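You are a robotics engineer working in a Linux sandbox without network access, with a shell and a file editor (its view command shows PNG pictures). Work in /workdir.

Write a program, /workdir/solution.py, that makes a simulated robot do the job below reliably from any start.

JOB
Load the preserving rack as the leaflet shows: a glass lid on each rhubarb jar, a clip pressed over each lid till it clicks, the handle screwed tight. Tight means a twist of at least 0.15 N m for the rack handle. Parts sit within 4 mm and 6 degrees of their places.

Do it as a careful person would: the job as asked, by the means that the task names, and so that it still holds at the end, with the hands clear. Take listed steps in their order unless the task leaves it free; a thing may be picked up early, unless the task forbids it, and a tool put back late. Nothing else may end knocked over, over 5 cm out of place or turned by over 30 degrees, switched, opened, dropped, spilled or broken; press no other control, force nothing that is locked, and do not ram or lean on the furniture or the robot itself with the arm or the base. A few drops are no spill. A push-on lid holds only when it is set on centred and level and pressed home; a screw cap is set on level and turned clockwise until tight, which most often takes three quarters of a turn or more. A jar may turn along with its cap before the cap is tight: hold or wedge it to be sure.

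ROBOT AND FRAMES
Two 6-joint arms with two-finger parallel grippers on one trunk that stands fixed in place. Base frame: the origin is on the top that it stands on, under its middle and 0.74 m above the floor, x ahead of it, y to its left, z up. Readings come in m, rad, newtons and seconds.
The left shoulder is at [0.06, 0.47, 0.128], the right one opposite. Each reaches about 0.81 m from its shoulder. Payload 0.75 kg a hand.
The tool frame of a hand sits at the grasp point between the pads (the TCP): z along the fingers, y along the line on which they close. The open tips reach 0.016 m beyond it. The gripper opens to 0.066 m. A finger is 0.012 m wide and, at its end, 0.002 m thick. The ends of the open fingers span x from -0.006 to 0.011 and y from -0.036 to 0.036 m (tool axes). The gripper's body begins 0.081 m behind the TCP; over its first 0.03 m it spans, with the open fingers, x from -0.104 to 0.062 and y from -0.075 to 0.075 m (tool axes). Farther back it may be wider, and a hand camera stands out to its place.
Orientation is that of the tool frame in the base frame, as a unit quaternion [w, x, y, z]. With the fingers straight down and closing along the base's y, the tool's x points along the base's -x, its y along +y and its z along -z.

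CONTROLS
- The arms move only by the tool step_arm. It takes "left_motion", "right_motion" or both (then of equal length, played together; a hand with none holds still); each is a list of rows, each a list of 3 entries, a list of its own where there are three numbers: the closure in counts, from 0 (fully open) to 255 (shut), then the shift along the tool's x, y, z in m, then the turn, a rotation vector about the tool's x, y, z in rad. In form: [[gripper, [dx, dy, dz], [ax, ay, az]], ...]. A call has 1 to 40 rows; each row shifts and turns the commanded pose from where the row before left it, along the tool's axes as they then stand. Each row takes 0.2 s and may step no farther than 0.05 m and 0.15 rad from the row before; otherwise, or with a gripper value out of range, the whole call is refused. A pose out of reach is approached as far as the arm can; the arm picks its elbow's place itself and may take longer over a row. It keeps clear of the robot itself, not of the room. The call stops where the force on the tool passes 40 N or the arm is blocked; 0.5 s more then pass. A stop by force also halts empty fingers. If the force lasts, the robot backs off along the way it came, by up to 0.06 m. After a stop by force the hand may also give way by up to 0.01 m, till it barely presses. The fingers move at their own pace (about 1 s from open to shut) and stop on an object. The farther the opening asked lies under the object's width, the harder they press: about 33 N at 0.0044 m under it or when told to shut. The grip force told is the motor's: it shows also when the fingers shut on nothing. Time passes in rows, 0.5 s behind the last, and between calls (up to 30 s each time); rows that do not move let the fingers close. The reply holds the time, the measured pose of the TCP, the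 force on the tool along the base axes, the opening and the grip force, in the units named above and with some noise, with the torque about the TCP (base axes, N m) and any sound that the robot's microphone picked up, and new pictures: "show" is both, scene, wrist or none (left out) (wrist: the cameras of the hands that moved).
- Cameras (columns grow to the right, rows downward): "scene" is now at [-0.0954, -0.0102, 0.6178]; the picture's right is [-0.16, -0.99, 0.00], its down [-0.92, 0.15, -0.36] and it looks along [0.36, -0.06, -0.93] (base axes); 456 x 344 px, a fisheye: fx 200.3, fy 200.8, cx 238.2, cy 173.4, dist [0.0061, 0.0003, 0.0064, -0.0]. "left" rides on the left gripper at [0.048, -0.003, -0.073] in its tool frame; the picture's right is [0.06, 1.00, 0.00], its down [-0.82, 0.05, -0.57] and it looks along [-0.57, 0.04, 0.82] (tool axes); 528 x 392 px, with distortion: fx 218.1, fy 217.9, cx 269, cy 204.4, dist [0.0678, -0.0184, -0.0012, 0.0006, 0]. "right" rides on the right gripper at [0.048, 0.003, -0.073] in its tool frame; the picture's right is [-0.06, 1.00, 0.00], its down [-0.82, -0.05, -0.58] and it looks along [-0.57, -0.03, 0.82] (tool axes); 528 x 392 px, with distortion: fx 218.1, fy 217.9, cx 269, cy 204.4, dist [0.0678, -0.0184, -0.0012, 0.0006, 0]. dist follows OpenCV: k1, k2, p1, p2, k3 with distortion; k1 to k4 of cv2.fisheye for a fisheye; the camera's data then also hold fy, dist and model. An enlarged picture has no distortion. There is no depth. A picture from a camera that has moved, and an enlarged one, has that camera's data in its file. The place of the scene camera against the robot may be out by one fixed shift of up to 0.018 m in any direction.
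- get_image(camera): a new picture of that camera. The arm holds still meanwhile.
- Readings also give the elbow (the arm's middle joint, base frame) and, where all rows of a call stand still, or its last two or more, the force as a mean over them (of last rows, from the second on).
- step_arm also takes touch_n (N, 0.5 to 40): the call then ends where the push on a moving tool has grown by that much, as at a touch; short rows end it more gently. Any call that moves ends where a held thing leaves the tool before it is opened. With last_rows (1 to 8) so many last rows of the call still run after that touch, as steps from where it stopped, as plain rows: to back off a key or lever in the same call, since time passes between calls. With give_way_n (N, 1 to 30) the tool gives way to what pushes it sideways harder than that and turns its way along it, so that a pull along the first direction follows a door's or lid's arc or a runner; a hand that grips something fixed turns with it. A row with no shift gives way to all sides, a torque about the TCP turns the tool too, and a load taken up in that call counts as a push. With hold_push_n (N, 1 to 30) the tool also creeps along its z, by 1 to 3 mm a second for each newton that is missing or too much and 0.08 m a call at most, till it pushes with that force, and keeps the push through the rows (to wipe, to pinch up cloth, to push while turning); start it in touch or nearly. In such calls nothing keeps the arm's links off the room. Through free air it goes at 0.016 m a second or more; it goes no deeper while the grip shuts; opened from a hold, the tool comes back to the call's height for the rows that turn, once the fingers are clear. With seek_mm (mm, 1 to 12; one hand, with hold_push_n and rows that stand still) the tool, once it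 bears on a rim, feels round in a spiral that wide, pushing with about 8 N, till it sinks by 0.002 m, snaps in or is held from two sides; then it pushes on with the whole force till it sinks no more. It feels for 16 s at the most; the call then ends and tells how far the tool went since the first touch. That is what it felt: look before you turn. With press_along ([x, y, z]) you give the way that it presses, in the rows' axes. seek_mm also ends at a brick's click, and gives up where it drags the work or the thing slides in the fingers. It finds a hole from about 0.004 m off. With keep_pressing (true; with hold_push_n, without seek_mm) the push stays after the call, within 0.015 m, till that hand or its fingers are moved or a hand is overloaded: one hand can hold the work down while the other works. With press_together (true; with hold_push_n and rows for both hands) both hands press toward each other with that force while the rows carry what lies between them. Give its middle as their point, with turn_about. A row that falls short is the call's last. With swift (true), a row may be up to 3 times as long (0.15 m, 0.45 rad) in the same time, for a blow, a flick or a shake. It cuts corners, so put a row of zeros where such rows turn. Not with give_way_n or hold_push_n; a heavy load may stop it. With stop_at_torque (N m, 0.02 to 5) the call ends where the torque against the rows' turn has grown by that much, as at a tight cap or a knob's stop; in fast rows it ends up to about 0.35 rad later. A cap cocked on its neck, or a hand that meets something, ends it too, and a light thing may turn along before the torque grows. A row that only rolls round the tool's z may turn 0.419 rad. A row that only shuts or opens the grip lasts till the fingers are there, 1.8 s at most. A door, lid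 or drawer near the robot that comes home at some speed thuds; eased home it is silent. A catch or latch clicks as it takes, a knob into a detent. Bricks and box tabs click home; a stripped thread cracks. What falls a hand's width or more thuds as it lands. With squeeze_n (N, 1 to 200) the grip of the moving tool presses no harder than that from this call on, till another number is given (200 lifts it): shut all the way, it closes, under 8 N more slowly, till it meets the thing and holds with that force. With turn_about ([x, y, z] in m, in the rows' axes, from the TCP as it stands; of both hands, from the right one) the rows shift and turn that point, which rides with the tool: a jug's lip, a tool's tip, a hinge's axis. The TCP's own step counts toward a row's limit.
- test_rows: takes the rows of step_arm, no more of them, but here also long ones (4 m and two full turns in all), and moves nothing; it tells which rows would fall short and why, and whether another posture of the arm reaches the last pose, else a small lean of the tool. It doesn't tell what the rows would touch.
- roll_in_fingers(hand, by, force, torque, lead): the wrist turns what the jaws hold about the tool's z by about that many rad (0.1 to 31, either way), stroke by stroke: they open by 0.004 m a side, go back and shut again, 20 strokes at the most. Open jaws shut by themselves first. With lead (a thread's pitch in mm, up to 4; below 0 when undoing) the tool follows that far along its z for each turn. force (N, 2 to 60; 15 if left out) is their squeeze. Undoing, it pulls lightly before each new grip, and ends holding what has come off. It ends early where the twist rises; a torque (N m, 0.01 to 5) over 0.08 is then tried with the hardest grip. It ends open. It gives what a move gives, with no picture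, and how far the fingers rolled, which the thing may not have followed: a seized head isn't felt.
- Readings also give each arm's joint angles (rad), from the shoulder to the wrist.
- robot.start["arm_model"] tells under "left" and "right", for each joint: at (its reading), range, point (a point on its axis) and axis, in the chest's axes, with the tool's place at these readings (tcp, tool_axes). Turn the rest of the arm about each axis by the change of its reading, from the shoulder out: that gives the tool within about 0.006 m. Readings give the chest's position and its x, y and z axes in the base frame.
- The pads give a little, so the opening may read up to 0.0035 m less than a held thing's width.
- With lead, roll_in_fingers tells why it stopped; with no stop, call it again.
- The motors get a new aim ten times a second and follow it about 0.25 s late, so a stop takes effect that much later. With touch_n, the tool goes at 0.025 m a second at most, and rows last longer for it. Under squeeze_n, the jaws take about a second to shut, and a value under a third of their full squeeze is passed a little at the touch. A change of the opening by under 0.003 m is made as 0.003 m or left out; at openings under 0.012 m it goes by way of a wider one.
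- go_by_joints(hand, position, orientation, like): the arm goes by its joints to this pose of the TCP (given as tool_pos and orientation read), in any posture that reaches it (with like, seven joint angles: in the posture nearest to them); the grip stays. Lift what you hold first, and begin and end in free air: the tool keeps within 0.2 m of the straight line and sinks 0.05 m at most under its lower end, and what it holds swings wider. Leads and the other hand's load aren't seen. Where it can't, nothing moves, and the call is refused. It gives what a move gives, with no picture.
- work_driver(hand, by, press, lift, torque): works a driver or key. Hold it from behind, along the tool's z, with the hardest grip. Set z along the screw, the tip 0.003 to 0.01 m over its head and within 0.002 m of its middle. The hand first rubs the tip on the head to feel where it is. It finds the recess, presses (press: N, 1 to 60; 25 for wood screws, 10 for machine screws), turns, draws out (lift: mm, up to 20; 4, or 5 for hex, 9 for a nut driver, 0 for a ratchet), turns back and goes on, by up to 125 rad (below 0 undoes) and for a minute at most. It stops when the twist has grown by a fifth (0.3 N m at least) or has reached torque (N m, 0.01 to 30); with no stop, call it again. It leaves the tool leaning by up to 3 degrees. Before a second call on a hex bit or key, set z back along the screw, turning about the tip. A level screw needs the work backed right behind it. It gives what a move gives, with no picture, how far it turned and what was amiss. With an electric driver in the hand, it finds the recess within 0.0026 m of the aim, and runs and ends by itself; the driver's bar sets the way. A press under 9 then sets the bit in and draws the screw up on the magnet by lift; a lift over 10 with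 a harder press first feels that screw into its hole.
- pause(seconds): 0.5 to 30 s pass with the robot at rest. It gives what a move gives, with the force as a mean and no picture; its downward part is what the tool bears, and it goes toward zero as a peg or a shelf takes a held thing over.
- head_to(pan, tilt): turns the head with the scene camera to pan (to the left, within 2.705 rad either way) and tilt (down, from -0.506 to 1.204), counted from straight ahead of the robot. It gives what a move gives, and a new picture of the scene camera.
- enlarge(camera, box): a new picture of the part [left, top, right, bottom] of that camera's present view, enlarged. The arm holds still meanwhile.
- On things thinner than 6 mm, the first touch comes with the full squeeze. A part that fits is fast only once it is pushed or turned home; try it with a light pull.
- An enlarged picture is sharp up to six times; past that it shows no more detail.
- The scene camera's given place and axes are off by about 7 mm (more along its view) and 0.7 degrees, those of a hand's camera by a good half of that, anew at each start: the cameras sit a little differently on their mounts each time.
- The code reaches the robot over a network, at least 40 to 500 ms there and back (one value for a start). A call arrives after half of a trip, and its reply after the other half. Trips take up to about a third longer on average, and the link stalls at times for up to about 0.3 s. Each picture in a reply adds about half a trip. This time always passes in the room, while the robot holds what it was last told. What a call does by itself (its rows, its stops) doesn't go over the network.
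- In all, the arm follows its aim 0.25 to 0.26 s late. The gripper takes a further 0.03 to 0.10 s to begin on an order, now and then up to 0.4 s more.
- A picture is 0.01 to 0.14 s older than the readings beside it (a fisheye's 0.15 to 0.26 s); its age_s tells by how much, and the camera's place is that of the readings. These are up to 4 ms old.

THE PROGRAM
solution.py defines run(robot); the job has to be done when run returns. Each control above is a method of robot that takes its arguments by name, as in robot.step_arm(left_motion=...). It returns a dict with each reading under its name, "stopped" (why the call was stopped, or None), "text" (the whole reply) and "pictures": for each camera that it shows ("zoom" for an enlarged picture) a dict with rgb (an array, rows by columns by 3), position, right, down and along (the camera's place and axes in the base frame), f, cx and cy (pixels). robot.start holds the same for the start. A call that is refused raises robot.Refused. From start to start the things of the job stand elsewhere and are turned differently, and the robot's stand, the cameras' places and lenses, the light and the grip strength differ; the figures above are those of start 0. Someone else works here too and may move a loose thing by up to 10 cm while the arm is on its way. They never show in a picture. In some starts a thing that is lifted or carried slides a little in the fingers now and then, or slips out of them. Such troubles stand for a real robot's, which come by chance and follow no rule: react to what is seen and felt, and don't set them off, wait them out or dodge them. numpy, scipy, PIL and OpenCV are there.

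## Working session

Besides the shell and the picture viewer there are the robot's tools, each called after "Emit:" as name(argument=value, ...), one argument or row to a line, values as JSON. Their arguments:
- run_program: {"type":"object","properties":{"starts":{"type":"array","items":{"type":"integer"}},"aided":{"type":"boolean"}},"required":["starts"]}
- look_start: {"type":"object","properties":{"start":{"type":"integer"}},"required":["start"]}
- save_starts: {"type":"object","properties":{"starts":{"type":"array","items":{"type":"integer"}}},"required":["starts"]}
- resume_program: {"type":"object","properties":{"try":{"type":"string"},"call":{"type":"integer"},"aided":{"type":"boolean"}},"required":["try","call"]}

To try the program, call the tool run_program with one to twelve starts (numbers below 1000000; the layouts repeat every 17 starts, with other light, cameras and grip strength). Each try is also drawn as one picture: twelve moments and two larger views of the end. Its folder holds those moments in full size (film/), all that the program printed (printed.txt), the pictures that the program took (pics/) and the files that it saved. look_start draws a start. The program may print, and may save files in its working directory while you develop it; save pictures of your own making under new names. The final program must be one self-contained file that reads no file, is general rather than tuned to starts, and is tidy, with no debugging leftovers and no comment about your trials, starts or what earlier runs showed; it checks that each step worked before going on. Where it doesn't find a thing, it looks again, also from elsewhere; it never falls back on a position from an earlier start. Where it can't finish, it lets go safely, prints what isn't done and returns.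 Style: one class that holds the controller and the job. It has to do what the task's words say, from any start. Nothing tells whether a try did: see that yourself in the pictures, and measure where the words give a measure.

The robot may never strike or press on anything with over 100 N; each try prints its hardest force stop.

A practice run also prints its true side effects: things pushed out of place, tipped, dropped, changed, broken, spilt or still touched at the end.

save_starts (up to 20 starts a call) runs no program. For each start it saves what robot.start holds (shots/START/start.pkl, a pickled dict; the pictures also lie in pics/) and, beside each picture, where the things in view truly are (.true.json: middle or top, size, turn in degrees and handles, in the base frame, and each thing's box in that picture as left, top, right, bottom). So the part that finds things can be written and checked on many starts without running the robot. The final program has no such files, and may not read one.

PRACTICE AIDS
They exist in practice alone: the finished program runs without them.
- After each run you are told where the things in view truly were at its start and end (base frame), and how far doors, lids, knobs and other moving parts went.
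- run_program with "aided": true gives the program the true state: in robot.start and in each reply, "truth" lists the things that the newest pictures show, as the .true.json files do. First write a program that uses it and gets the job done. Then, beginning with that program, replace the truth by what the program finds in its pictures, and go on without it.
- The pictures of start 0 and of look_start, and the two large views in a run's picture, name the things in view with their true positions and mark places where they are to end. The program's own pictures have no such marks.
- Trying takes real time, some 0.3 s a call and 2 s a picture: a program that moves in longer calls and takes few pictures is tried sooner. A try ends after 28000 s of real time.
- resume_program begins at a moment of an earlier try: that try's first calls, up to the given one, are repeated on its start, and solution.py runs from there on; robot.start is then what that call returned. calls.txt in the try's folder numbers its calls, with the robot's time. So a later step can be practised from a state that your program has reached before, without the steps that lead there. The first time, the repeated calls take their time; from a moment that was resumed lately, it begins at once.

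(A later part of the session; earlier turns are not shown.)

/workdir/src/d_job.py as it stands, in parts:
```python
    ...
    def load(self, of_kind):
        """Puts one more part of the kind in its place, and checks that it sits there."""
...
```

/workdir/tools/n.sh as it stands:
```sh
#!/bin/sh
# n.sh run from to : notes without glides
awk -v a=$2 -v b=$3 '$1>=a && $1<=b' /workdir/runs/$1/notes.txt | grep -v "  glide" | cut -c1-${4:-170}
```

View /workdir/runs/023_start34/film.png

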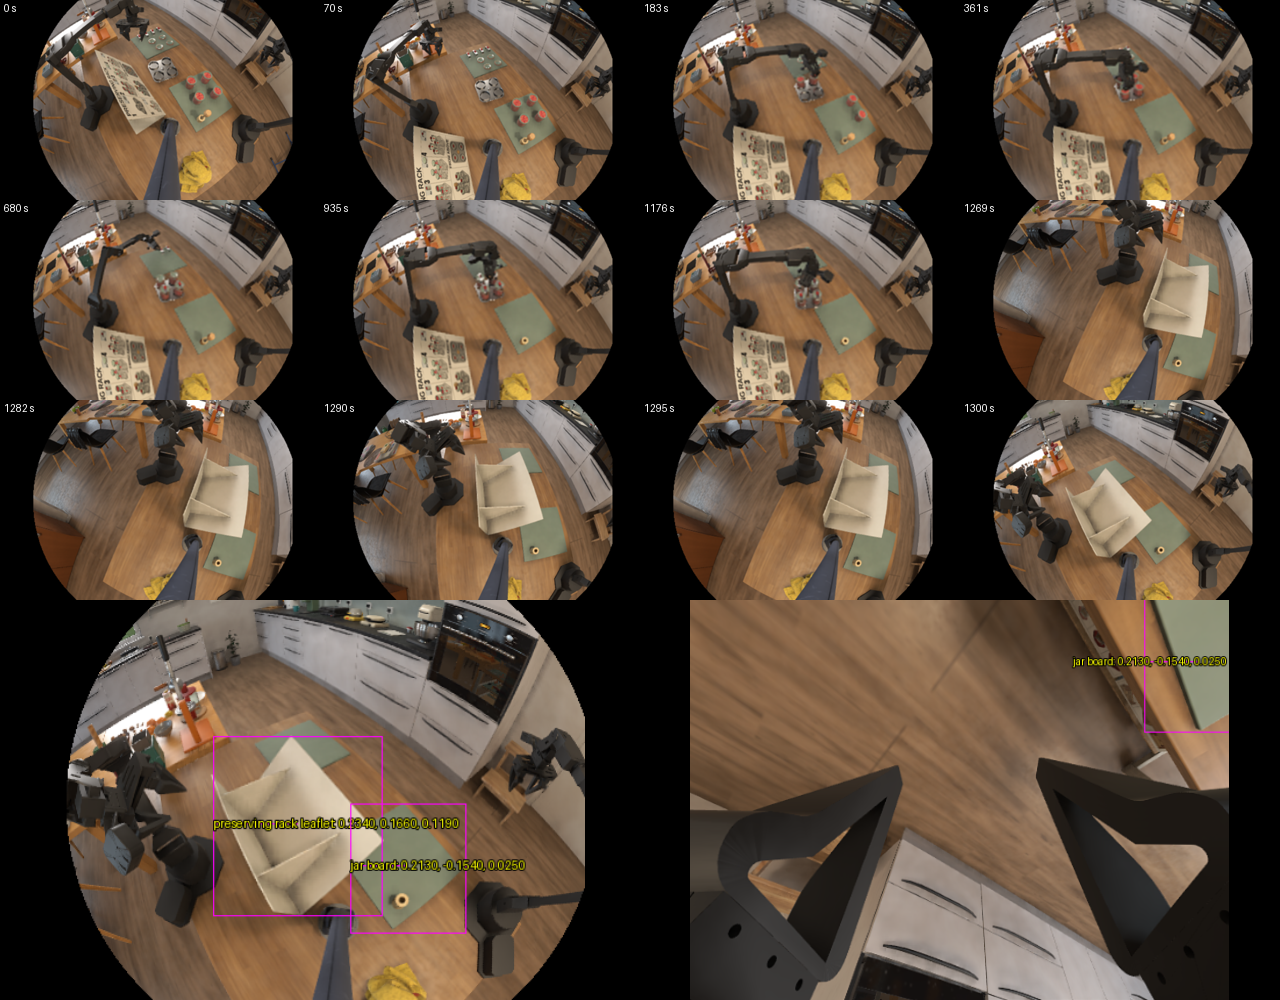

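```bash
cd /workdir; cat src/t4.py | tail -32; for r in 018 019 021; do echo == $r; grep -v "  glide" runs/${r}_start3/notes.txt | tail -22 | cut -c1-200; done
```

```text
    try:
        s.aided_survey(); L = s.leaflet
        for arm in (s.left, s.right): s.fix_aim(arm); s.say('lens', s.find_lens(arm), arm.lens * 1e3)
        s.rest(s.right)
        p, R = s.pose(a); s.glide(a, [(np.r_[p[:2], 0.34], R)])
        tagged('head', 'head_to', pan=0.3, tilt=1.05)
        v = make_view(tagged('over', 'get_image', camera='scene')['pictures']['scene']); o = []
        for w in (0, -0.17):
            P = new_part(LEAFLET, [.25, .3, 0.015]); P.R = turn([w, 0, 0])
            for q, (P,) in sightings(v, [P], grid(.24, .015), d(np.arange(0, 90, 6)), count=4):
                for rep in range(3):
                    sh, sp, q = track(v, visible_edges(v.eye, [P], []), P.p, [.02] * 3 + [.07, .03, .05], axes=P.R); P.p = P.p + sh; P.R = sp @ P.R
                o.append((q, P))
        q, P = max(o, key=lambda x: x[0]); s.say('leaflet', q, P.p * 1e3, L)
        P.p[2] = 0.096 * np.sin(tilt_of(P.R))
        for back in (0.09, 0.05):
            s.glide(a, [ridge(P.p, P.R, -back)]); s.steer(a, O, ridge(P.p, P.R, -back)[0], .003, .003); tagged('leaflet', 'get_image', camera='left')
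        P.p[:2] = L['centre'][:2] - P.R[:2, 2] * 0.13
        s.glide(a, [ridge(P.p, P.R, -0.03), ridge(P.p, P.R, 0.012)], .015); tagged('at', 'get_image', camera='left'); s.grip(a, 0); s.say('leaflet grip', s.opening(a))
        s.glide(a, [ridge(P.p + 0.035 * UP, P.R, 0.012)], .01); tagged('held', 'get_image', camera='left'); tagged('heldscene', 'get_image', camera='scene'); s.say([t for t in s.truth if 'leaflet' in t['name']])
        way = [((0.15, 0.265), 25), ((0.05, 0.235), 8), ((-0.05, 0.205), 5), ((-0.14, 0.18), 12), ((-0.21, 0.14), 30)]
        s.glide(a, [ridge(np.r_[c, 0.04], about_z(d(y)), 0.012) for c, y in way], .02); tagged('heldscene', 'get_image', camera='scene'); s.say([t for t in s.truth if 'leaflet' in t['name']])
        c, R = np.r_[way[-1][0], 0], about_z(d(30))
        s.glide(a, [ridge(c, R, 0.012)], .01); s.grip(a, FULL_OPENING)
        s.glide(a, [ridge(c, R, -0.06)]); tagged('parked', 'get_image', camera='left'); s.say([t for t in s.truth if 'leaflet' in t['name']])
        s.glide(a, [(np.array([0.1, 0.22, 0.36]), hand_axes(d(-80))), (np.array([0.3, 0.3, 0.3]), hand_axes(d(-35))), (np.array([0.36, 0.47, 0.24]), hand_axes(0))])
        v = make_view(tagged('over2', 'get_image', camera='scene')['pictures']['scene'])
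        for x in (0.1, 0.4, 0.7):
            for y in (-0.25, 0.05, 0.35):
                px = project(v, np.array([x, y, 0]) + grid(0.19, 0.19, (0, 0.12)))
                tagged('tile %g %g' % (x, y), 'enlarge', camera='scene', box=np.clip([px.min(0), px.max(0)], 0, v.hidden.shape[::-1]).round().astype(int).ravel().tolist())
    finally: s.save()
== 018
74 3 q5 -0.20 T [0.27, 0.17, 0.04] [-0.8, -4.0, -0.6] 0.0297 17.3 [373.7 115.4 138.4]
75 TEXT stops so far: 1, the hardest at 43 N
75 3 q5 0.19 T [0.28, -0.04, 0.02] [-6.2, 2.4, -0.5] 0.0294 17.3 [373.7 115.3 138.1]
76 [(60.0, [0.375, 0.11, 0.014]), (125.0, [0.375, 0.11, 0.087])]
77 TEXT stops so far: 1, the hardest at 43 N
77 3 q5 0.59 T [-0.03, -0.27, 0.08] [-7.9, 5.6, -2.0] 0.0294 17.5 [373.9 115.4 137.9]
78 TEXT stops so far: 1, the hardest at 43 N
78 3 q5 1.00 T [-0.05, -0.3, 0.08] [-7.8, 3.4, -1.0] 0.0294 17.0 [374.1 115.3 137.7]
79 TEXT stops so far: 1, the hardest at 43 N
79 3 q5 1.40 T [-0.08, -0.15, 0.06] [-6.4, 2.6, 0.5] 0.0294 19.8 [374.6 115.6 137.7]
80 [(60.0, [0.375, 0.11, 0.014]), (56.0, [0.375, 0.11, 0.087])]
81 TEXT stops so far: 1, the hardest at 43 N
81 3 q5 1.79 T [0.28, 0.44, 0.04] [1.8, -5.0, 1.5] 0.0294 20.0 [374.8 115.5 137.5]
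82 TEXT stops so far: 1, the hardest at 43 N
82 3 q5 2.19 T [0.03, -0.03, 0.07] [-7.9, 5.0, -3.6] 0.0294 20.1 [374.8 115.4 137.4]
83 TEXT stops so far: 1, the hardest at 43 N
83 3 q5 2.59 T [0.08, -0.19, 0.07] [-10.2, 6.1, -5.0] 0.0292 19.8 [374.9 115.1 137.3]
84 [(60.0, [0.375, 0.11, 0.014]), (-12.0, [0.375, 0.111, 0.087])]
85 TEXT stops so far: 1, the hardest at 43 N
86 TRUE rack handle [0.375, 0.11, 0.087] [0.016, 0.157] yaw -12.0 tilt 0 mine [377.9 119.3  17. ]
86 TRUE preserving rack [0.375, 0.11, 0.014] [0.0, 0.027] yaw 60.0 tilt 0 mine [376.6 115.9   0.1]
87 TEXT 3.36 times; it has an f, cx and cy of its own
== 019
31 TEXT stops so far: 1, the hardest at 43 N
31 0 q5 1.98 T -0.375 [-10.5, 5.9, -6.5] 0.0283 33.2 [375.3 115.7 135.9]
32 [(59.0, [0.375, 0.11, 0.014]), (96.0, [0.375, 0.111, 0.086])]
33 TEXT stops so far: 1, the hardest at 43 N
33 0 q5 2.17 T -0.578 [-1.3, -4.8, -0.6] 0.0288 32.8 [376.9 115.8 135.6]
34 [(59.0, [0.374, 0.11, 0.014]), (92.0, [0.374, 0.111, 0.086])]
35 TEXT stops so far: 1, the hardest at 43 N
35 0 q5 2.39 T -0.250 [4.5, -9.4, 0.0] 0.0288 33.5 [377.8 115.  135.6]
36 [(58.0, [0.372, 0.111, 0.014]), (91.0, [0.372, 0.111, 0.086])]
37 TEXT stops so far: 1, the hardest at 43 N
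37 0 q5 2.57 T -0.435 [-1.8, -3.1, -4.0] 0.0281 33.1 [376.4 113.3 135.6]
38 [(55.0, [0.369, 0.111, 0.014]), (88.0, [0.369, 0.111, 0.086])]
39 TEXT stops so far: 1, the hardest at 43 N
40 TEXT stops so far: 1, the hardest at 43 N
41 TEXT stops so far: 1, the hardest at 43 N
42 TEXT stops so far: 1, the hardest at 43 N
42 1 q5 -2.44 T -0.555 [0.2, -12.0, 0.8] 0.0285 33.9 [369.6 108.9 136.4]
43 [(55.0, [0.369, 0.111, 0.014]), (88.0, [0.369, 0.111, 0.086])]
44 TEXT stops so far: 1, the hardest at 43 N
45 TRUE rack handle [0.369, 0.111, 0.086] [0.015, 0.156] yaw 88.0 tilt 0 mine [377.9 119.3  17. ]
45 TRUE preserving rack [0.369, 0.111, 0.014] [0.0, 0.027] yaw 55.0 tilt 0 mine [376.6 115.9   0.1]
46 TEXT 3.36 times; it has an f, cx and cy of its own
== 021
60 TEXT stops so far: 1, the hardest at 43 N
61 TEXT stops so far: 1, the hardest at 43 N
62 TEXT stops so far: 1, the hardest at 43 N
63 over (0, -5) mine [-0.7 -7.5  2.2] true [-2. -1.] foot 0.044 tilt 8 rack [0.375, 0.11] [3.8, -6.5, 2.2]
64 TEXT stops so far: 1, the hardest at 43 N
65 TEXT stops so far: 1, the hardest at 43 N
66 low mine [-1.1 -8.2 -5.5] true [-3. -1.] foot 0.036 tilt 8 rack [0.375, 0.11] [1.8, -1.4, 5.7]
67 TEXT stops so far: 1, the hardest at 43 N
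68 up mine [-1.6 -7.4  8.6] true [-3. -1.] foot 0.05 tilt 8 rack [0.375, 0.11] [-0.7, 0.1, -8.7]
69 TEXT stops so far: 1, the hardest at 43 N
70 TEXT stops so far: 1, the hardest at 43 N
71 TEXT stops so far: 1, the hardest at 43 N
72 TEXT stops so far: 1, the hardest at 43 N
73 over (0, 8) mine [0.1 5.8 2.8] true [-2. 14.] foot 0.044 tilt 7 rack [0.375, 0.11] [0.4, -1.7, 1.8]
74 TEXT stops so far: 1, the hardest at 43 N
75 TEXT stops so far: 1, the hardest at 43 N
76 low mine [ 1.7  4.2 -5.5] true [-1. 13.] foot 0.036 tilt 7 rack [0.375, 0.11] [0.3, -2.0, 3.8]
77 TEXT the left tool went since the first touch: [0.0046, -0.0014, -0.0059]
77 TEXT stops so far: 1, the hardest at 43 N
78 seek mine [ 10.5   0.3 -42.2] true [ 1. 11.] foot 0.004 tilt 10 rack [0.375, 0.11] [-3.4, 1.8, 10.7]
79 TEXT stops so far: 1, the hardest at 43 N
80 up mine [  5.3   4.6 -38.4] true [-1. 13.] foot 0.008 tilt 11 rack [0.375, 0.11] [-5.7, 5.7, -5.6]
```

```bash
cd /workdir; python3 - <<'E'
import pickle, numpy as np
np.set_printoptions(precision=2, suppress=True, linewidth=200)
def show(run,a,b):
    L=pickle.load(open(f'runs/{run}/log.pkl','rb'))
    for i in range(a,min(b,len(L))):
        e=L[i]; c,k,r=e[-4:-1] if len(e)==4 else e[:3]
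        if 'left_tool_pos' in r:
            m=k.get('left_motion',[[0,0,[0,0,0]]])
            print(i+1,c,{a:b for a,b in k.items() if 'motion' not in a}, len(m), 'roll %.2f'%sum(x[2][2] for x in m), 'q6',r['left_joint angles'][6], r['left_wrist_torque'], r['left_opening'], r['time_s'], (r['stopped'] or '')[:20], [l for l in r['text'].split('\n') if 'mean' in l and 'left' in l])
show('019_start3',0,38)
print()
show('023_start34',662,690)
E
```

```text
1 step_arm {} 1 roll 0.00 q6 -2.601 [0.04, 0.07, 0.0] 0.0504 842.1  ['left_mean force: [-3.03, 2.08, -2.99]']
2 step_arm {} 15 roll -5.20 q6 2.595 [0.11, 0.09, -0.02] 0.0504 845.7  ['left_mean force: [1.05, -0.88, -0.9]']
3 step_arm {'squeeze_n': 200} 1 roll 0.00 q6 2.595 [-0.19, 0.19, 0.0] 0.0288 847.0  ['left_mean force: [-0.29, -3.39, 0.06]']
4 step_arm {} 3 roll 0.20 q6 2.4 [-0.16, -0.4, 0.08] 0.0288 848.2  ['left_mean force: [-6.14, 1.0, -2.86]']
6 step_arm {} 3 roll 0.20 q6 2.201 [-0.14, -0.28, 0.07] 0.0285 849.7  ['left_mean force: [-4.74, -0.65, -0.11]']
7 step_arm {} 3 roll 0.20 q6 2.004 [-0.27, -0.29, 0.11] 0.0285 850.9  ['left_mean force: [-7.98, 2.12, -2.52]']
8 step_arm {} 3 roll 0.20 q6 1.798 [-0.03, -0.17, 0.06] 0.0285 852.2  ['left_mean force: [-1.64, -3.46, 0.02]']
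9 step_arm {} 3 roll 0.20 q6 1.597 [0.09, -0.09, 0.06] 0.0285 853.4  ['left_mean force: [-2.53, -3.12, 0.19]']
10 step_arm {} 3 roll 0.20 q6 1.4 [-0.32, -0.21, 0.06] 0.0285 854.6  ['left_mean force: [-0.14, -4.72, 2.11]']
11 step_arm {} 3 roll 0.20 q6 1.201 [-0.1, 0.11, 0.06] 0.0285 855.9  ['left_mean force: [-1.84, -2.8, -0.15]']
13 step_arm {} 3 roll 0.20 q6 1.005 [-0.39, -0.13, 0.09] 0.0285 857.5  ['left_mean force: [-0.07, -4.25, 1.25]']
14 step_arm {} 3 roll 0.20 q6 0.801 [0.28, 0.29, 0.03] 0.0283 858.7  ['left_mean force: [-1.12, -3.04, 1.45]']
15 step_arm {} 3 roll 0.20 q6 0.6 [0.1, 0.13, 0.06] 0.0283 859.9  ['left_mean force: [-6.33, 1.81, -0.21]']
16 step_arm {} 3 roll 0.20 q6 0.401 [-0.07, 0.02, 0.07] 0.0283 861.2  ['left_mean force: [-7.84, 3.72, -0.55]']
17 step_arm {} 3 roll 0.20 q6 0.202 [0.02, -0.18, 0.04] 0.0283 862.4  ['left_mean force: [-4.79, 0.38, -0.14]']
18 step_arm {} 3 roll 0.20 q6 -0.002 [0.4, 0.0, 0.05] 0.0283 863.6  ['left_mean force: [-0.3, -3.79, 0.47]']
20 step_arm {} 3 roll 0.20 q6 -0.202 [-0.03, -0.34, 0.07] 0.0283 865.1  ['left_mean force: [-6.12, 1.97, -0.61]']
21 step_arm {} 3 roll 0.20 q6 -0.403 [0.27, -0.08, 0.04] 0.0283 866.4  ['left_mean force: [-3.48, -0.38, -0.67]']
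22 step_arm {} 3 roll 0.20 q6 -0.6 [-0.04, -0.08, 0.06] 0.0283 867.6  ['left_mean force: [-4.71, 0.72, -0.31]']
23 step_arm {} 3 roll 0.20 q6 -0.799 [-0.17, -0.06, 0.1] 0.0283 868.8  ['left_mean force: [-9.75, 6.63, -4.86]']
24 step_arm {} 3 roll 0.20 q6 -1.004 [0.08, -0.16, 0.04] 0.0283 870.1  ['left_mean force: [-4.97, 0.82, -0.94]']
25 step_arm {} 3 roll 0.20 q6 -1.196 [-0.26, -0.32, 0.09] 0.0283 871.3  ['left_mean force: [-13.42, 10.09, -8.69]']
27 step_arm {} 3 roll 0.20 q6 -1.398 [-0.11, 0.04, 0.06] 0.0283 872.8  ['left_mean force: [-9.35, 6.24, -5.22]']
28 step_arm {} 3 roll 0.20 q6 -1.595 [0.21, 0.26, 0.05] 0.0283 874.0  ['left_mean force: [-4.11, 0.25, -1.98]']
29 step_arm {} 3 roll 0.20 q6 -1.789 [0.5, 0.29, 0.22] 0.0283 875.2  ['left_mean force: [-1.94, -1.95, -1.3]']
31 step_arm {} 3 roll 0.20 q6 -1.983 [0.17, -0.01, 0.36] 0.0283 876.7  ['left_mean force: [-9.52, 4.92, -6.51]']
33 step_arm {} 3 roll 0.20 q6 -2.169 [0.3, 0.12, 0.55] 0.0288 878.1  ['left_mean force: [-1.6, -2.88, -1.22]']
35 step_arm {} 3 roll 0.20 q6 -2.393 [0.2, 0.13, 0.23] 0.0288 879.6  ['left_mean force: [2.19, -6.21, -2.02]']
37 step_arm {} 3 roll 0.20 q6 -2.573 [-0.14, -0.01, 0.45] 0.0281 881.0  ['left_mean force: [-2.24, -3.17, -3.5]']

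663 step_arm {} 5 roll -0.00 q6 0.005 [0.21, 0.23, 0.03] 0.0659 915.6  []
664 step_arm {} 1 roll 0.00 q6 0.005 [-0.21, -0.15, 0.01] 0.05 916.8  ['left_mean force: [-2.11, 2.05, 2.07]']
665 step_arm {} 8 roll -2.59 q6 2.595 [0.2, 0.06, -0.03] 0.05 919.1  []
666 step_arm {} 1 roll 0.00 q6 2.602 [-0.11, 0.14, -0.01] 0.0286 920.3  ['left_mean force: [2.0, -2.67, 5.61]']
667 step_arm {'stop_at_torque': 0.1} 36 roll 5.20 q6 -2.601 [-0.07, -0.15, 0.06] 0.0286 928.5  []
668 step_arm {} 1 roll 0.00 q6 -2.601 [-0.29, -0.13, -0.04] 0.0496 930.4  ['left_mean force: [-1.45, 2.08, -1.72]']
669 step_arm {} 15 roll -5.20 q6 2.595 [-0.22, -0.12, -0.03] 0.0496 934.0  []
670 step_arm {} 1 roll 0.00 q6 2.594 [-0.34, -0.35, -0.05] 0.0279 935.2  ['left_mean force: [-3.89, 2.91, 0.68]']
671 step_arm {'stop_at_torque': 0.1} 36 roll 5.19 q6 -2.588 [-0.29, -0.21, 0.04] 0.0279 945.5  []
672 step_arm {} 1 roll 0.00 q6 -2.588 [-0.31, -0.14, 0.04] 0.05 947.6  ['left_mean force: [-1.39, 2.0, -1.64]']
673 step_arm {} 14 roll -5.19 q6 2.583 [0.25, 0.19, -0.02] 0.05 951.0  []
674 step_arm {} 1 roll 0.00 q6 2.588 [-0.09, 0.03, 0.07] 0.0281 952.2  ['left_mean force: [-0.61, -0.68, 2.46]']
675 step_arm {'stop_at_torque': 0.1} 36 roll 5.19 q6 -2.597 [0.13, -0.31, 0.02] 0.0281 960.1  []
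676 step_arm {} 1 roll 0.00 q6 -2.601 [-0.3, -0.16, 0.07] 0.0502 961.1  ['left_mean force: [-5.25, 5.01, -2.43]']
677 step_arm {} 15 roll -5.20 q6 2.59 [0.09, 0.04, -0.05] 0.0502 964.7  []
678 step_arm {} 1 roll 0.00 q6 2.595 [-0.12, -0.03, 0.04] 0.0283 966.0  ['left_mean force: [-2.41, 1.36, 0.2]']
679 step_arm {'stop_at_torque': 0.1} 36 roll 5.20 q6 -2.594 [0.16, -0.23, 0.07] 0.0283 973.8  []
680 step_arm {} 1 roll 0.00 q6 -2.599 [0.24, 0.11, 0.01] 0.0504 975.0  ['left_mean force: [1.02, -3.04, 1.13]']
681 step_arm {} 14 roll -5.20 q6 2.594 [-0.12, -0.17, -0.06] 0.0504 978.5  []
682 step_arm {} 1 roll 0.00 q6 2.592 [0.03, 0.06, -0.02] 0.0288 979.7  ['left_mean force: [-1.67, 0.1, 0.78]']
683 step_arm {'stop_at_torque': 0.1} 36 roll 5.19 q6 -1.758 [-0.29, -0.03, -0.23] 0.0286 989.0 stopped in row 31 (l []
684 step_arm {'stop_at_torque': 0.1} 7 roll 0.84 q6 -1.805 [-0.31, -0.07, -0.27] 0.0286 990.0 stopped in row 3 (le []
685 step_arm {'stop_at_torque': 0.1} 7 roll 0.80 q6 -1.852 [-0.29, -0.03, -0.32] 0.0286 991.0 stopped in row 3 (le []
686 step_arm {'stop_at_torque': 0.1} 6 roll 0.75 q6 -1.89 [-0.35, -0.04, -0.33] 0.0286 992.1 stopped in row 3 (le []
687 step_arm {'stop_at_torque': 0.1} 6 roll 0.71 q6 -1.936 [0.4, 0.32, -0.27] 0.0286 993.1 stopped in row 3 (le []
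688 step_arm {'stop_at_torque': 0.1} 6 roll 0.67 q6 -1.969 [-0.31, -0.03, -0.32] 0.0286 994.2 stopped in row 3 (le []
689 step_arm {'stop_at_torque': 0.1} 6 roll 0.63 q6 -2.012 [0.29, 0.33, -0.27] 0.0286 995.2 stopped in row 3 (le []
690 step_arm {'stop_at_torque': 0.1} 5 roll 0.59 q6 -2.051 [-0.29, -0.06, -0.29] 0.0283 996.3 stopped in row 3 (le []
```

```bash
cd /workdir; for r in runs/02[23]_*; do echo $r $(ls -l --time-style=full-iso $r | awk 'NR>1{print $7}' | cut -c1-8| sort | sed -n '1p;$p'); done; ls runs/023_start34 | head -20; ls runs/023_start34/pics | wc -l; du -sh runs; df -h . | tail -1
```

```text
runs/022_start19 00:00:00 12:18:32
runs/022_start24 00:00:00 12:49:05
runs/022_start28 00:00:00 12:35:37
runs/022_start3 00:00:00 12:24:40
runs/023_start34 00:00:00 13:40:25
runs/023_start37 00:00:00 13:42:28
runs/023_start38 00:00:00 13:41:33
runs/023_start39 00:00:00 13:39:54
runs/023_start40 00:00:00 13:46:17
calls.txt
film
film.png
fits.pkl
log.pkl
marks.pkl
notes.txt
pics
printed.txt
solution.py
v008_leaflet.jpg
v043_locate_rack.jpg
v046_locate_rack.jpg
v049_locate_jar.jpg
v051_locate_jar.jpg
v057_held_jar.jpg
v059_held_jar.jpg
v059_locate_rack.jpg
v064_held_jar.jpg
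v064_locate_rack.jpg
348
1.1G	runs
/dev/vda        252G  2.6G   79G   4% /
```

```bash
cd /workdir; for r in 34 37 38 39 40; do echo == $r; grep -E "TROUBLE|DONE|inspect|heard: thud|error" runs/023_start$r/notes.txt | cut -c1-150 | awk '/DONE/{printf "[%s %s %s] ", $3,$4,$NF; next} /inspect/{if ($0 ~ /xxx/) print; next} {print ""; print}' | head -30; done
```

```text
== 34

46 error [ 17.2 -11.3   5.2]
[finding the 105] [jar 1 144] [jar 2 185] [jar 3 264] [jar 4 342] [lid 1 381] [lid 2 412] [lid 3 473] [lid 4 534] [clip 1 586] [clip 2 672] [clip 3 753] [clip 4 839] [setting the 909] 
721 TROUBLE the fingers missed the handle ['screw_handle', 'shut_on']

745 error [-6.5 -1.2 10.4]
[screwing the 1219] 
870 TROUBLE stopped in row 36 (left hand): the force on the tool passed its limit at 46 N (the readings are from after the stop); the commanded pose i

882 TROUBLE the leaflet is not in sight ['return_leaflet', 'find_leaflet']

888 TROUBLE the leaflet is not in sight ['return_leaflet', 'find_leaflet']

894 TROUBLE the leaflet is not in sight ['return_leaflet', 'find_leaflet']
== 37

45 error [-3.6 -0.3  3.9]
[finding the 107] [jar 1 150] [jar 2 187] [jar 3 267] [jar 4 340] [lid 1 380] [lid 2 421] [lid 3 455] [lid 4 486] [clip 1 536] [clip 2 644] [clip 3 731] [clip 4 815] [setting the 884] 
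665 TROUBLE the fingers missed the handle ['screw_handle', 'shut_on']

689 error [-9.6  0.9  9.7]

728 TROUBLE the fingers missed the handle ['screw_handle', 'shut_on']

752 error [-1.6 -0.8  1.5]

792 TROUBLE the fingers missed the handle ['screw_handle', 'shut_on']

816 error [-2.3  2.   2.3]

848 TROUBLE the fingers missed the handle ['screw_handle', 'shut_on']

860 TROUBLE the fingers missed the leaflet ['return_leaflet', 'move_leaflet', 'shut_on']

862 TROUBLE it found no way there; nothing moved ['free_hands', 'let_go', 'fix_aim', 'call', 'call', 'call', '_answer']

864 TROUBLE it found no way there; nothing moved ['free_hands', 'let_go', 'fix_aim', 'call', 'call', 'call', '_answer']

866 TROUBLE it found no way there; nothing moved ['free_hands', 'let_go', 'fix_aim', 'call', 'call', 'call', '_answer']

868 TROUBLE it found no way there; nothing moved ['free_hands', 'let_go', 'fix_aim', 'call', 'call', 'call', '_answer']

870 TROUBLE it found no way there; nothing moved ['free_hands', 'let_go', 'fix_aim', 'call', 'call', 'call', '_answer']

872 TROUBLE it found no way there; nothing moved ['free_hands', 'let_go', 'fix_aim', 'call', 'call', 'call', '_answer']
== 38

45 error [  5.  -10.5   8.5]
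[finding the 106] [jar 1 150] 
114 TROUBLE the jar does not sit right ['load']

141 error [-2.2 -3.7  1.3]
[jar 2 281] [jar 3 362] [jar 4 438] [lid 1 476] [lid 2 511] [lid 3 546] [lid 4 577] [clip 1 633] [clip 2 713] 
540 TROUBLE the clip does not go home ['load', 'put']

570 error [ 0.1 -0.5  6.3]

608 TROUBLE the clip does not sit right ['load']

635 error [-1.7  0.4  2.3]

685 TROUBLE the clip does not go home ['load', 'put']

687 TROUBLE stopped in row 18 (left hand): the force on the tool passed its limit at 42 N (the readings are from after the stop); the commanded pose i

690 TROUBLE stopped in row 11 (left hand): the force on the tool passed its limit at 40 N (the readings are from after the stop); the commanded pose i

693 TROUBLE stopped in row 12 (left hand): the force on the tool passed its limit at 42 N (the readings are from after the stop); the commanded pose i

696 TROUBLE stopped in row 12 (left hand): the force on the tool passed its limit at 40 N (the readings are from after the stop); the commanded pose i

699 TROUBLE stopped in row 11 (left hand): the force on the tool passed its limit at 40 N (the readings are from after the stop); the commanded pose i

705 TROUBLE stopped in row 5 (left hand): the force on the tool passed its limit at 43 N (the readings are from after the stop); the commanded pose is

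706 TEXT heard: thud, thud
== 39

42 error [14.3 16.7  4. ]
[finding the 102] [jar 1 134] [jar 2 177] 
103 TROUBLE the jar is not where it was ['load', 'take', 'bring_near', 'pick', 'reach_for', 'locate']

121 error [-3.  -2.6  6.6]
[jar 3 310] [jar 4 389] [lid 1 422] [lid 2 458] [lid 3 524] [lid 4 589] [clip 1 637] [clip 2 719] [clip 3 810] [clip 4 892] [setting the 952] 
715 TROUBLE the fingers missed the handle ['screw_handle', 'shut_on']

739 error [-6.1 -0.3  6.5]

794 TROUBLE the fingers missed the handle ['screw_handle', 'shut_on']

818 error [ 6.  -6.  10.4]

850 TROUBLE the fingers missed the handle ['screw_handle', 'shut_on']

852 TROUBLE it found no way there; nothing moved ['start_afresh', 'free_hands', 'let_go', 'fix_aim', 'call', 'call', 'call', '_answer']

854 TROUBLE it found no way there; nothing moved ['free_hands', 'let_go', 'fix_aim', 'call', 'call', 'call', '_answer']

856 TROUBLE it found no way there; nothing moved ['free_hands', 'let_go', 'fix_aim', 'call', 'call', 'call', '_answer']

858 TROUBLE it found no way there; nothing moved ['free_hands', 'let_go', 'fix_aim', 'call', 'call', 'call', '_answer']

860 TROUBLE it found no way there; nothing moved ['free_hands', 'let_go', 'fix_aim', 'call', 'call', 'call', '_answer']

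862 TROUBLE it found no way there; nothing moved ['return_leaflet', 'move_leaflet', 'follow_lane', 'fix_aim', 'call', 'call', 'call', '_answer']

864 TROUBLE it found no way there; nothing moved ['free_hands', 'let_go', 'fix_aim', 'call', 'call', 'call', '_answer']
== 40

44 error [26.6  0.7 -0.2]
[finding the 102] [jar 1 136] [jar 2 190] [jar 3 267] [jar 4 340] [lid 1 372] [lid 2 406] [lid 3 451] [lid 4 487] [clip 1 534] [clip 2 616] [clip 3 699] [clip 4 784] [setting the 912] 
764 TROUBLE the fingers missed the handle ['screw_handle', 'shut_on']

788 error [-9.4 -3.5 11.3]

810 TROUBLE the fingers missed the handle ['screw_handle', 'shut_on']

834 error [-2.5  0.5  2.6]

858 TROUBLE the fingers missed the handle ['screw_handle', 'shut_on']

882 error [-3.1 -0.6  3.9]

906 TROUBLE the fingers missed the handle ['screw_handle', 'shut_on']

918 TROUBLE the fingers missed the leaflet ['return_leaflet', 'move_leaflet', 'shut_on']

925 TROUBLE it found no way there; nothing moved ['return_leaflet', 'move_leaflet', 'follow_lane', 'fix_aim', 'call', 'call', 'call', '_answer']

927 TROUBLE it found no way there; nothing moved ['free_hands', 'let_go', 'fix_aim', 'call', 'call', 'call', '_answer']

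929 TROUBLE it found no way there; nothing moved ['free_hands', 'let_go', 'fix_aim', 'call', 'call', 'call', '_answer']

931 TROUBLE it found no way there; nothing moved ['free_hands', 'let_go', 'fix_aim', 'call', 'call', 'call', '_answer']

933 TROUBLE it found no way there; nothing moved ['free_hands', 'let_go', 'fix_aim', 'call', 'call', 'call', '_answer']

935 TROUBLE it found no way there; nothing moved ['free_hands', 'let_go', 'fix_aim', 'call', 'call', 'call', '_answer']
```

```bash
cd /workdir; cat > tools/j.py <<'E'
import pickle, sys, numpy as np
np.set_printoptions(precision=2, suppress=True, linewidth=200)
run,a,b=sys.argv[1],int(sys.argv[2]),int(sys.argv[3]); h=sys.argv[4] if len(sys.argv)>4 else 'left'
L=pickle.load(open(f'/workdir/runs/{run}/log.pkl','rb'))
for i in range(a-1,min(b,len(L))):
    c,k,r,p=L[i]
    if 'left_tool_pos' in r:
        m=k.get(h+'_motion',[])
        print(i+1,c[:6],len(m),*[f'{a}={b}' for a,b in k.items() if a in('hold_push_n','stop_at_torque','hand')], (np.array(r[h+'_tool_pos'])*1e3).round(0), np.array(r[h+'_joint angles']), 'F',np.array(r[h+'_ft_force']).round(0), 'o %.0f'%(r[h+'_opening']*1e3), 't %.0f'%r['time_s'], (r['stopped'] or '')[:30])
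E
python3 tools/j.py 023_start37 844 866; python3 tools/j.py 023_start34 858 875
```

```text
844 step_a 30 stop_at_torque=0.1 [409.  70. 145.] [0.83 0.66 0.   0.86 0.05 1.62 1.47] F [ 5. -2.  3.] o 0 t 1329 stopped in row 3 (left hand): 
845 step_a 29 stop_at_torque=0.1 [411.  71. 146.] [ 0.83  0.66  0.    0.86  0.04  1.62 -2.6 ] F [ 13. -11.   8.] o 0 t 1338 
846 step_a 1 [422.  83. 146.] [ 0.81  0.65  0.    0.86  0.03  1.62 -2.6 ] F [17. -6.  8.] o 48 t 1340 
847 step_a 15 [387.  54. 152.] [0.87 0.64 0.   0.86 0.08 1.63 2.6 ] F [ -6. -10.   7.] o 48 t 1343 
848 step_a 1 [404.  68. 152.] [0.84 0.64 0.   0.86 0.05 1.62 2.6 ] F [-0.  1.  2.] o 0 t 1345 
849 step_a 1 [400.  67. 152.] [0.85 0.64 0.   0.86 0.06 1.63 2.61] F [-9.  7.  2.] o 16 t 1346 
850 step_a 6 [394.  66. 209.] [0.86 0.66 0.   0.64 0.06 1.82 2.63] F [-15.  18. -10.] o 17 t 1348 
851 go_by_ 0 hand=left [394.  66. 214.] [0.86 0.7  0.   0.56 0.06 1.88 2.63] F [-16.  18. -10.] o 17 t 1349 
852 step_a 3 [400.  66. 196.] [0.85 0.69 0.   0.64 0.06 1.82 2.62] F [ 17. -20.   8.] o 17 t 1350 
853 step_a 1 [400.  67. 197.] [0.85 0.69 0.   0.64 0.06 1.82 2.62] F [ 7. -8. -0.] o 66 t 1351 
854 head_t 0 [400.  67. 198.] [0.85 0.69 0.   0.63 0.06 1.82 2.62] F [ 6. -8.  0.] o 66 t 1354 
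856 step_a 40 [338. 124. 305.] [0.83 0.26 0.   0.97 0.15 1.78 3.05] F [ 13. -13.  10.] o 66 t 1360 
857 step_a 29 [241. 227. 323.] [ 0.85 -0.25  0.    1.54  0.13  1.7   3.04] F [ 7. -6.  9.] o 66 t 1363 
858 step_a 40 [269.  29. 301.] [1.11 0.66 0.   0.3  0.06 2.12 2.74] F [-4.  8. -4.] o 66 t 1365 
859 step_a 15 [266. 189. 298.] [ 0.85 -0.12  0.    1.49  0.15  1.62  2.94] F [ 8. -9.  7.] o 66 t 1368 
860 step_a 1 [265. 190. 298.] [ 0.85 -0.12  0.    1.49  0.15  1.62  2.94] F [ 5. -7.  4.] o 0 t 1370 
861 step_a 1 [265. 190. 298.] [ 0.85 -0.12  0.    1.49  0.15  1.62  2.94] F [ 5. -7.  6.] o 17 t 1371 
862 step_a 17 [262.  19. 294.] [1.11 0.68 0.   0.29 0.1  2.11 2.74] F [-4. 10. -5.] o 17 t 1373 
863 step_a 1 [262.  17. 293.] [1.11 0.69 0.   0.28 0.1  2.11 2.73] F [-0. -0.  2.] o 34 t 1374 
864 step_a 9 [262.  17. 293.] [1.12 0.69 0.   0.28 0.1  2.11 2.73] F [-4.  9. -5.] o 34 t 1375 
865 step_a 1 [262.  16. 291.] [1.12 0.69 0.   0.29 0.1  2.11 2.73] F [-5.  9. -6.] o 51 t 1376 
866 step_a 6 [258.  24. 274.] [1.12 0.67 0.   0.39 0.09 2.12 2.73] F [  9. -19.   9.] o 51 t 1378 
858 step_a 3 [271. 104. 186.] [ 1.07  0.24  0.    1.4  -0.05  1.53 -2.26] F [ 2. -2.  6.] o 17 t 1210 
859 step_a 1 [272. 105. 186.] [ 1.07  0.24  0.    1.4  -0.05  1.53 -2.26] F [-1.  4. -2.] o 66 t 1212 
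860 step_a 7 [270. 104. 183.] [ 1.07  0.24  0.    1.4  -0.04  1.53 -0.01] F [-3.  7. -1.] o 66 t 1214 
861 step_a 18 [359. 468. 241.] [ 0.02 -0.2   0.    1.75 -0.02  1.59  0.02] F [-9. -1. -7.] o 66 t 1218 
862 step_a 1 [359. 469. 241.] [ 0.02 -0.2   0.    1.75 -0.02  1.59  0.02] F [-9.  0. -7.] o 66 t 1219 
863 head_t 0 [359. 469. 241.] [ 0.02 -0.2   0.    1.75 -0.02  1.59  0.02] F [-7. -1. -6.] o 66 t 1221 
865 step_a 40 [142. 320. 307.] [ 1.59 -0.88  0.    2.07 -0.44  1.59 -1.01] F [ 1. -5.  8.] o 66 t 1233 
866 step_a 37 [-260.  207.  306.] [ 2.69  0.36  0.    0.93 -0.59  2.05 -0.1 ] F [-18.  -9.  11.] o 66 t 1241 
867 step_a 6 [-235.  186.  255.] [ 2.63  0.27  0.    1.23 -0.56  1.84 -0.04] F [-16.  -7.   7.] o 66 t 1243 
868 step_a 1 [-235.  186.  255.] [ 2.62  0.27  0.    1.23 -0.55  1.83 -0.04] F [-7. -4. -0.] o 2 t 1244 
869 step_a 5 [-236.  185.  288.] [ 2.62  0.29  0.    1.08 -0.57  1.94 -0.11] F [ 12.   8. -12.] o 2 t 1246 
870 step_a 36 [ 99. 297. 332.] [ 2.07 -0.68  0.    1.93 -0.66  1.87 -0.39] F [ 4.  2. -2.] o 4 t 1254 stopped in row 36 (left hand):
871 step_a 4 [100. 297. 330.] [ 2.07 -0.68  0.    1.94 -0.66  1.87 -0.39] F [-4. -7. 24.] o 4 t 1255 
872 step_a 1 [100. 296. 331.] [ 2.07 -0.68  0.    1.94 -0.67  1.87 -0.39] F [ 0. -1.  2.] o 21 t 1257 
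873 step_a 6 [ 76. 306. 369.] [ 2.24 -0.61  0.    1.76 -0.7   2.06 -0.33] F [  5.   3. -10.] o 21 t 1259 
874 go_by_ 0 hand=left [ 76. 307. 377.] [ 2.24 -0.61  0.    1.73 -0.71  2.08 -0.36] F [  4.   3. -10.] o 21 t 1260 
875 step_a 2 [ 76. 308. 369.] [ 2.25 -0.62  0.    1.77 -0.7   2.06 -0.33] F [-3. -5.  8.] o 21 t 1261 
```

View /workdir/runs/023_start38/film.png

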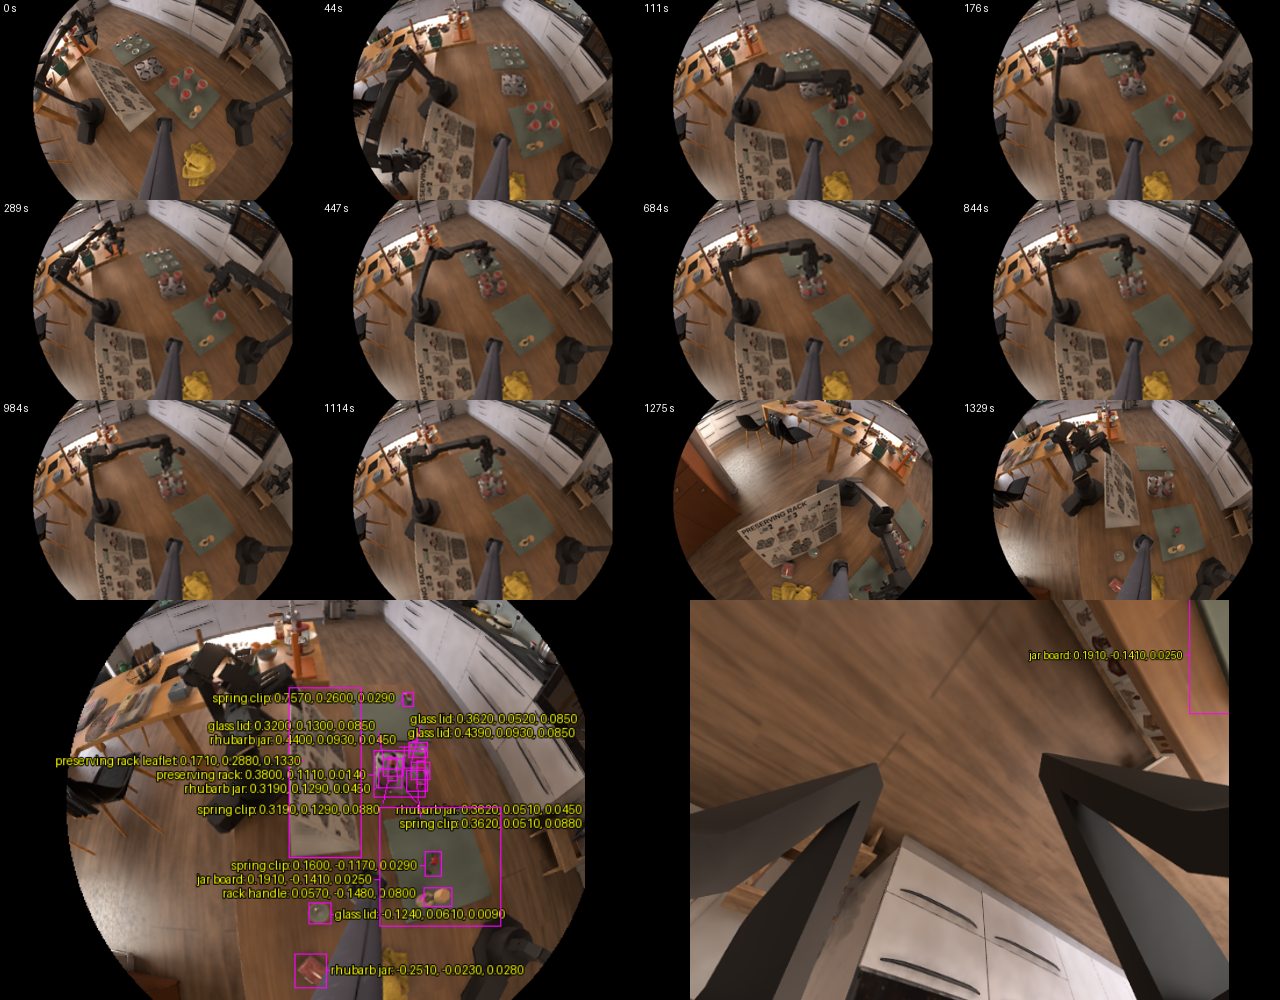

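```bash
cd /workdir; tools/n.sh 023_start38 92 116; echo; tools/n.sh 023_start38 141 175 | head -24
```

```text
93 grip jar 0.0549 12.0
95 held jar shift [-1.5  0.9 -0.1] turn [ 0.3 -0.  -0.1] q 0.49 skew [-2.6  2.1 -0. ]
97 held jar shift [ 0.4 -0.3  0.1] turn [ 0.1  0.1 -0. ] q 0.49 skew [-2.6  2.1 -0. ]
97 locate rack shift [-3.2  3.6  3. ] turn [-0.8  1.1  3.1] q 0.39 skew [-2.6  2.1 -0. ]
97 locate rack shift [-3.2  3.6  3. ] turn [-0.8  1.1  3.1] q 0.39 skew [-2.6  2.1 -0. ]
100 held jar shift [ 0.2 -0.  -0.1] turn [-0.1  0.   0. ] q 0.45 skew [-1.8  2.  -0. ]
100 locate rack shift [ 0.1  0.  -0.2] turn [-0.3  0.5 -0.2] q 0.41 skew [-1.8  2.  -0. ]
100 locate rack shift [ 0.1  0.  -0.2] turn [-0.3  0.5 -0.2] q 0.41 skew [-1.8  2.  -0. ]
103 over jar [-0.2  0.6 24.3] tilt 0.2
111 lowered -1.6
114 locate rack shift [-0.5  0.6  0.4] turn [-0.2  0.3  0.1] q 0.39 skew [-1.4  1.9 -0. ]
114 locate rack shift [-0.5  0.6  0.4] turn [-0.2  0.3  0.1] q 0.39 skew [-1.4  1.9 -0. ]
114 locate jar shift [ 0.8 -5.2 -2.2] turn [ 1.  -0.5 -1.1] q 0.55 skew [-1.2  1.8 -0. ]
114 inspect jar [ 0.8 -5.2 -2.2] [1.1 0. ] 0.55 true [0.441, 0.095] foot 0.007 yaw 90.0 tilt 0
114 TROUBLE the jar does not sit right ['load']

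141 locate rack shift [-0.1 -0.7  0.8] turn [ 0.4 -0.2  0. ] q 0.43 skew [-1.8  1.6 -0. ]
141 locate rack shift [-0.1 -0.7  0.8] turn [ 0.4 -0.2  0. ] q 0.43 skew [-1.8  1.6 -0. ]
141 error [-2.2 -3.7  1.3]
143 locate rack shift [-0.1  0.9 -0.3] turn [0.5 0.4 1.2] q 0.39 skew [-2.1  1.5 -0. ]
143 locate rack shift [-0.1  0.9 -0.3] turn [0.5 0.4 1.2] q 0.39 skew [-2.1  1.5 -0. ]
143 locate jar shift [-1.2  0.1  0.9] turn [ 0.3 -0.3  0.2] q 0.53 skew [-2.1  1.1 -0. ]
143 inspect jar [-1.2  0.1  0.9] [0.4 0. ] 0.53 true [0.441, 0.095] foot 0.007 yaw 90.0 tilt 0
144 DONE jar 2 t 281
147 locate jar shift [-3.1 10.9  3.5] turn [1.5 0.2 0.6] q 0.53 skew [-2.1  1.1 -0. ]
149 locate jar shift [ 0.1 -0.   0.5] turn [0.1 0.3 0. ] q 0.55 skew [-2.1  1.1 -0. ]
152 grip jar 0.0553 0.0
154 held jar shift [-0.1 -0.3 -0.7] turn [-0.3 -0.2  0. ] q 0.50 skew [-2.1  1.1 -0. ]
156 held jar shift [ 0.   0.2 -0.1] turn [-0.1  0.2  0. ] q 0.49 skew [-2.1  1.1 -0. ]
163 lowered 2.5
168 locate jar shift [ -0.6 -13.5  -1.3] turn [ 0.4 -0.1 -1.8] q 0.48 skew [-2.1  1.1 -0. ]
170 locate jar shift [-0.9  0.1  0.7] turn [-0.1 -0.   0. ] q 0.48 skew [-2.2  0.9 -0. ]
174 grip jar 0.0549 5.0
```

```bash
cd /workdir; tools/n.sh 023_start38 482 610 150| grep -v "found\|locate rack" | head -90
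```

```text
484 grip clip 0.0189 0.0
486 held clip shift [ 1.4  0.2 -2.3] turn [-0.1  0.2 -0. ] q 0.35 skew [-2.7  1.7 -0. ]
488 held clip shift [ 0.9  0.  -1.3] turn [-0.   0.4 -0. ] q 0.33 skew [-2.7  1.7 -0. ]
488 wide 0.35 [ 2.4  0.7 -4.4]
493 held clip shift [ 0.1 -0.  -0.3] turn [-0.   0.1  0. ] q 0.33 skew [-2.5  2.2 -0. ]
493 wide 0.38 [-0.5 -0.7  0.4]
498 over clip [-0.   0.8 32.9] tilt 0.7
502 lowered 10.5
505 held clip shift [0.2 0.  0.3] turn [-0. -0. -0.] q 0.32 skew [-2.3  2.4 -0. ]
507 held clip shift [-0.3 -0.1 -0.8] turn [0.  0.2 0. ] q 0.36 skew [-2.3  2.3 -0. ]
507 wide 0.4 [-0.2 -0.4 -0.5]
512 over clip [ 0.  -0.8 32.3] tilt 0.6
516 lowered 10.5
519 held clip shift [-0.1  0.   0.5] turn [-0.1 -0.2  0. ] q 0.35 skew [-2.5  1.6 -0. ]
521 held clip shift [ 0.4 -0.  -0.1] turn [ 0.   0.1 -0. ] q 0.33 skew [-2.4  1.8 -0. ]
522 over clip [ 0.2  0.2 31.5] tilt 0.2
526 lowered 10.1
529 held clip shift [-0.7 -0.   0.3] turn [-0.  -0.1  0. ] q 0.36 skew [-2.5  2.  -0. ]
533 held clip shift [ 0.5 -0.1 -0.6] turn [ 0.   0.2 -0. ] q 0.30 skew [-2.6  2.  -0. ]
533 wide 0.39 [ 0.3 -0.  -0.1]
535 over clip [-0.  -0.7 30.1] tilt 0.4
539 lowered 11.0
540 TROUBLE the clip does not go home ['load', 'put']
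543 held clip shift [-0.3 -0.   0.3] turn [ 0.  0. -0.] q 0.33 skew [-2.6  1.9 -0. ]
549 lowered 3.4
565 survey 0.42 [382.5 104.9  -7.1] {'jar': 0, 'lid': 0, 'clip': 0, 'handle': 0}
568 lens 0.46 [-4.4 -1.5  1. ]
570 error [ 0.1 -0.5  6.3]
572 locate clip shift [ 1.7 14.2  7.8] turn [ 0.2  0.1 -0.1] q 0.10 skew [-2.2  1.1 -0. ]
572 inspect clip [ 1.7 14.2  7.8] [0.2 0.4] 0.1 true [0.319, 0.129] foot 0.068 yaw 29.0 tilt 0
574 locate clip shift [7.6 8.  3.7] turn [ 0.1 -0.1  3.2] q 0.57 skew [-2.2  1.1 -0. ]
576 locate clip shift [ 0.3 -0.3 -2.2] turn [ 0.2 -0.   0.3] q 0.52 skew [-2.3  1.1 -0. ]
585 grip clip 0.0189 0.0
587 held clip shift [-1.1 -0.2  2.9] turn [ 0.  -1.8  0.2] q 0.31 skew [-2.4  1.1 -0. ]
589 held clip shift [-1.6 -0.1  1.8] turn [0.  0.3 0. ] q 0.41 skew [-2.4  1.1 -0. ]
589 wide 0.38 [-0.2 -0.3 -2.2]
591 held clip shift [-0.6 -0.1  0.7] turn [ 0.   0.8 -0. ] q 0.40 skew [-2.5  1.2 -0. ]
591 wide 0.37 [ 0.1 -0.  -0.1]
593 over clip [-0.5  0.2 30.6] tilt 0.4
600 lowered 1.2
601 pressed 14 False
602 TEXT heard: snap
602 pressed 22 True
608 wide 0.32 [-0.  -1.2  0.3]
608 locate clip shift [-2.1  4.1  6.4] turn [-0.3  0.4  0.9] q 0.38 skew [-2.6  1.4 -0. ]
608 inspect clip [-2.1  4.1  6.4] [0.5 1.2] 0.38 true [0.397, 0.171] foot 0.068 yaw 29.0 tilt 0
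608 TROUBLE the clip does not sit right ['load']
```

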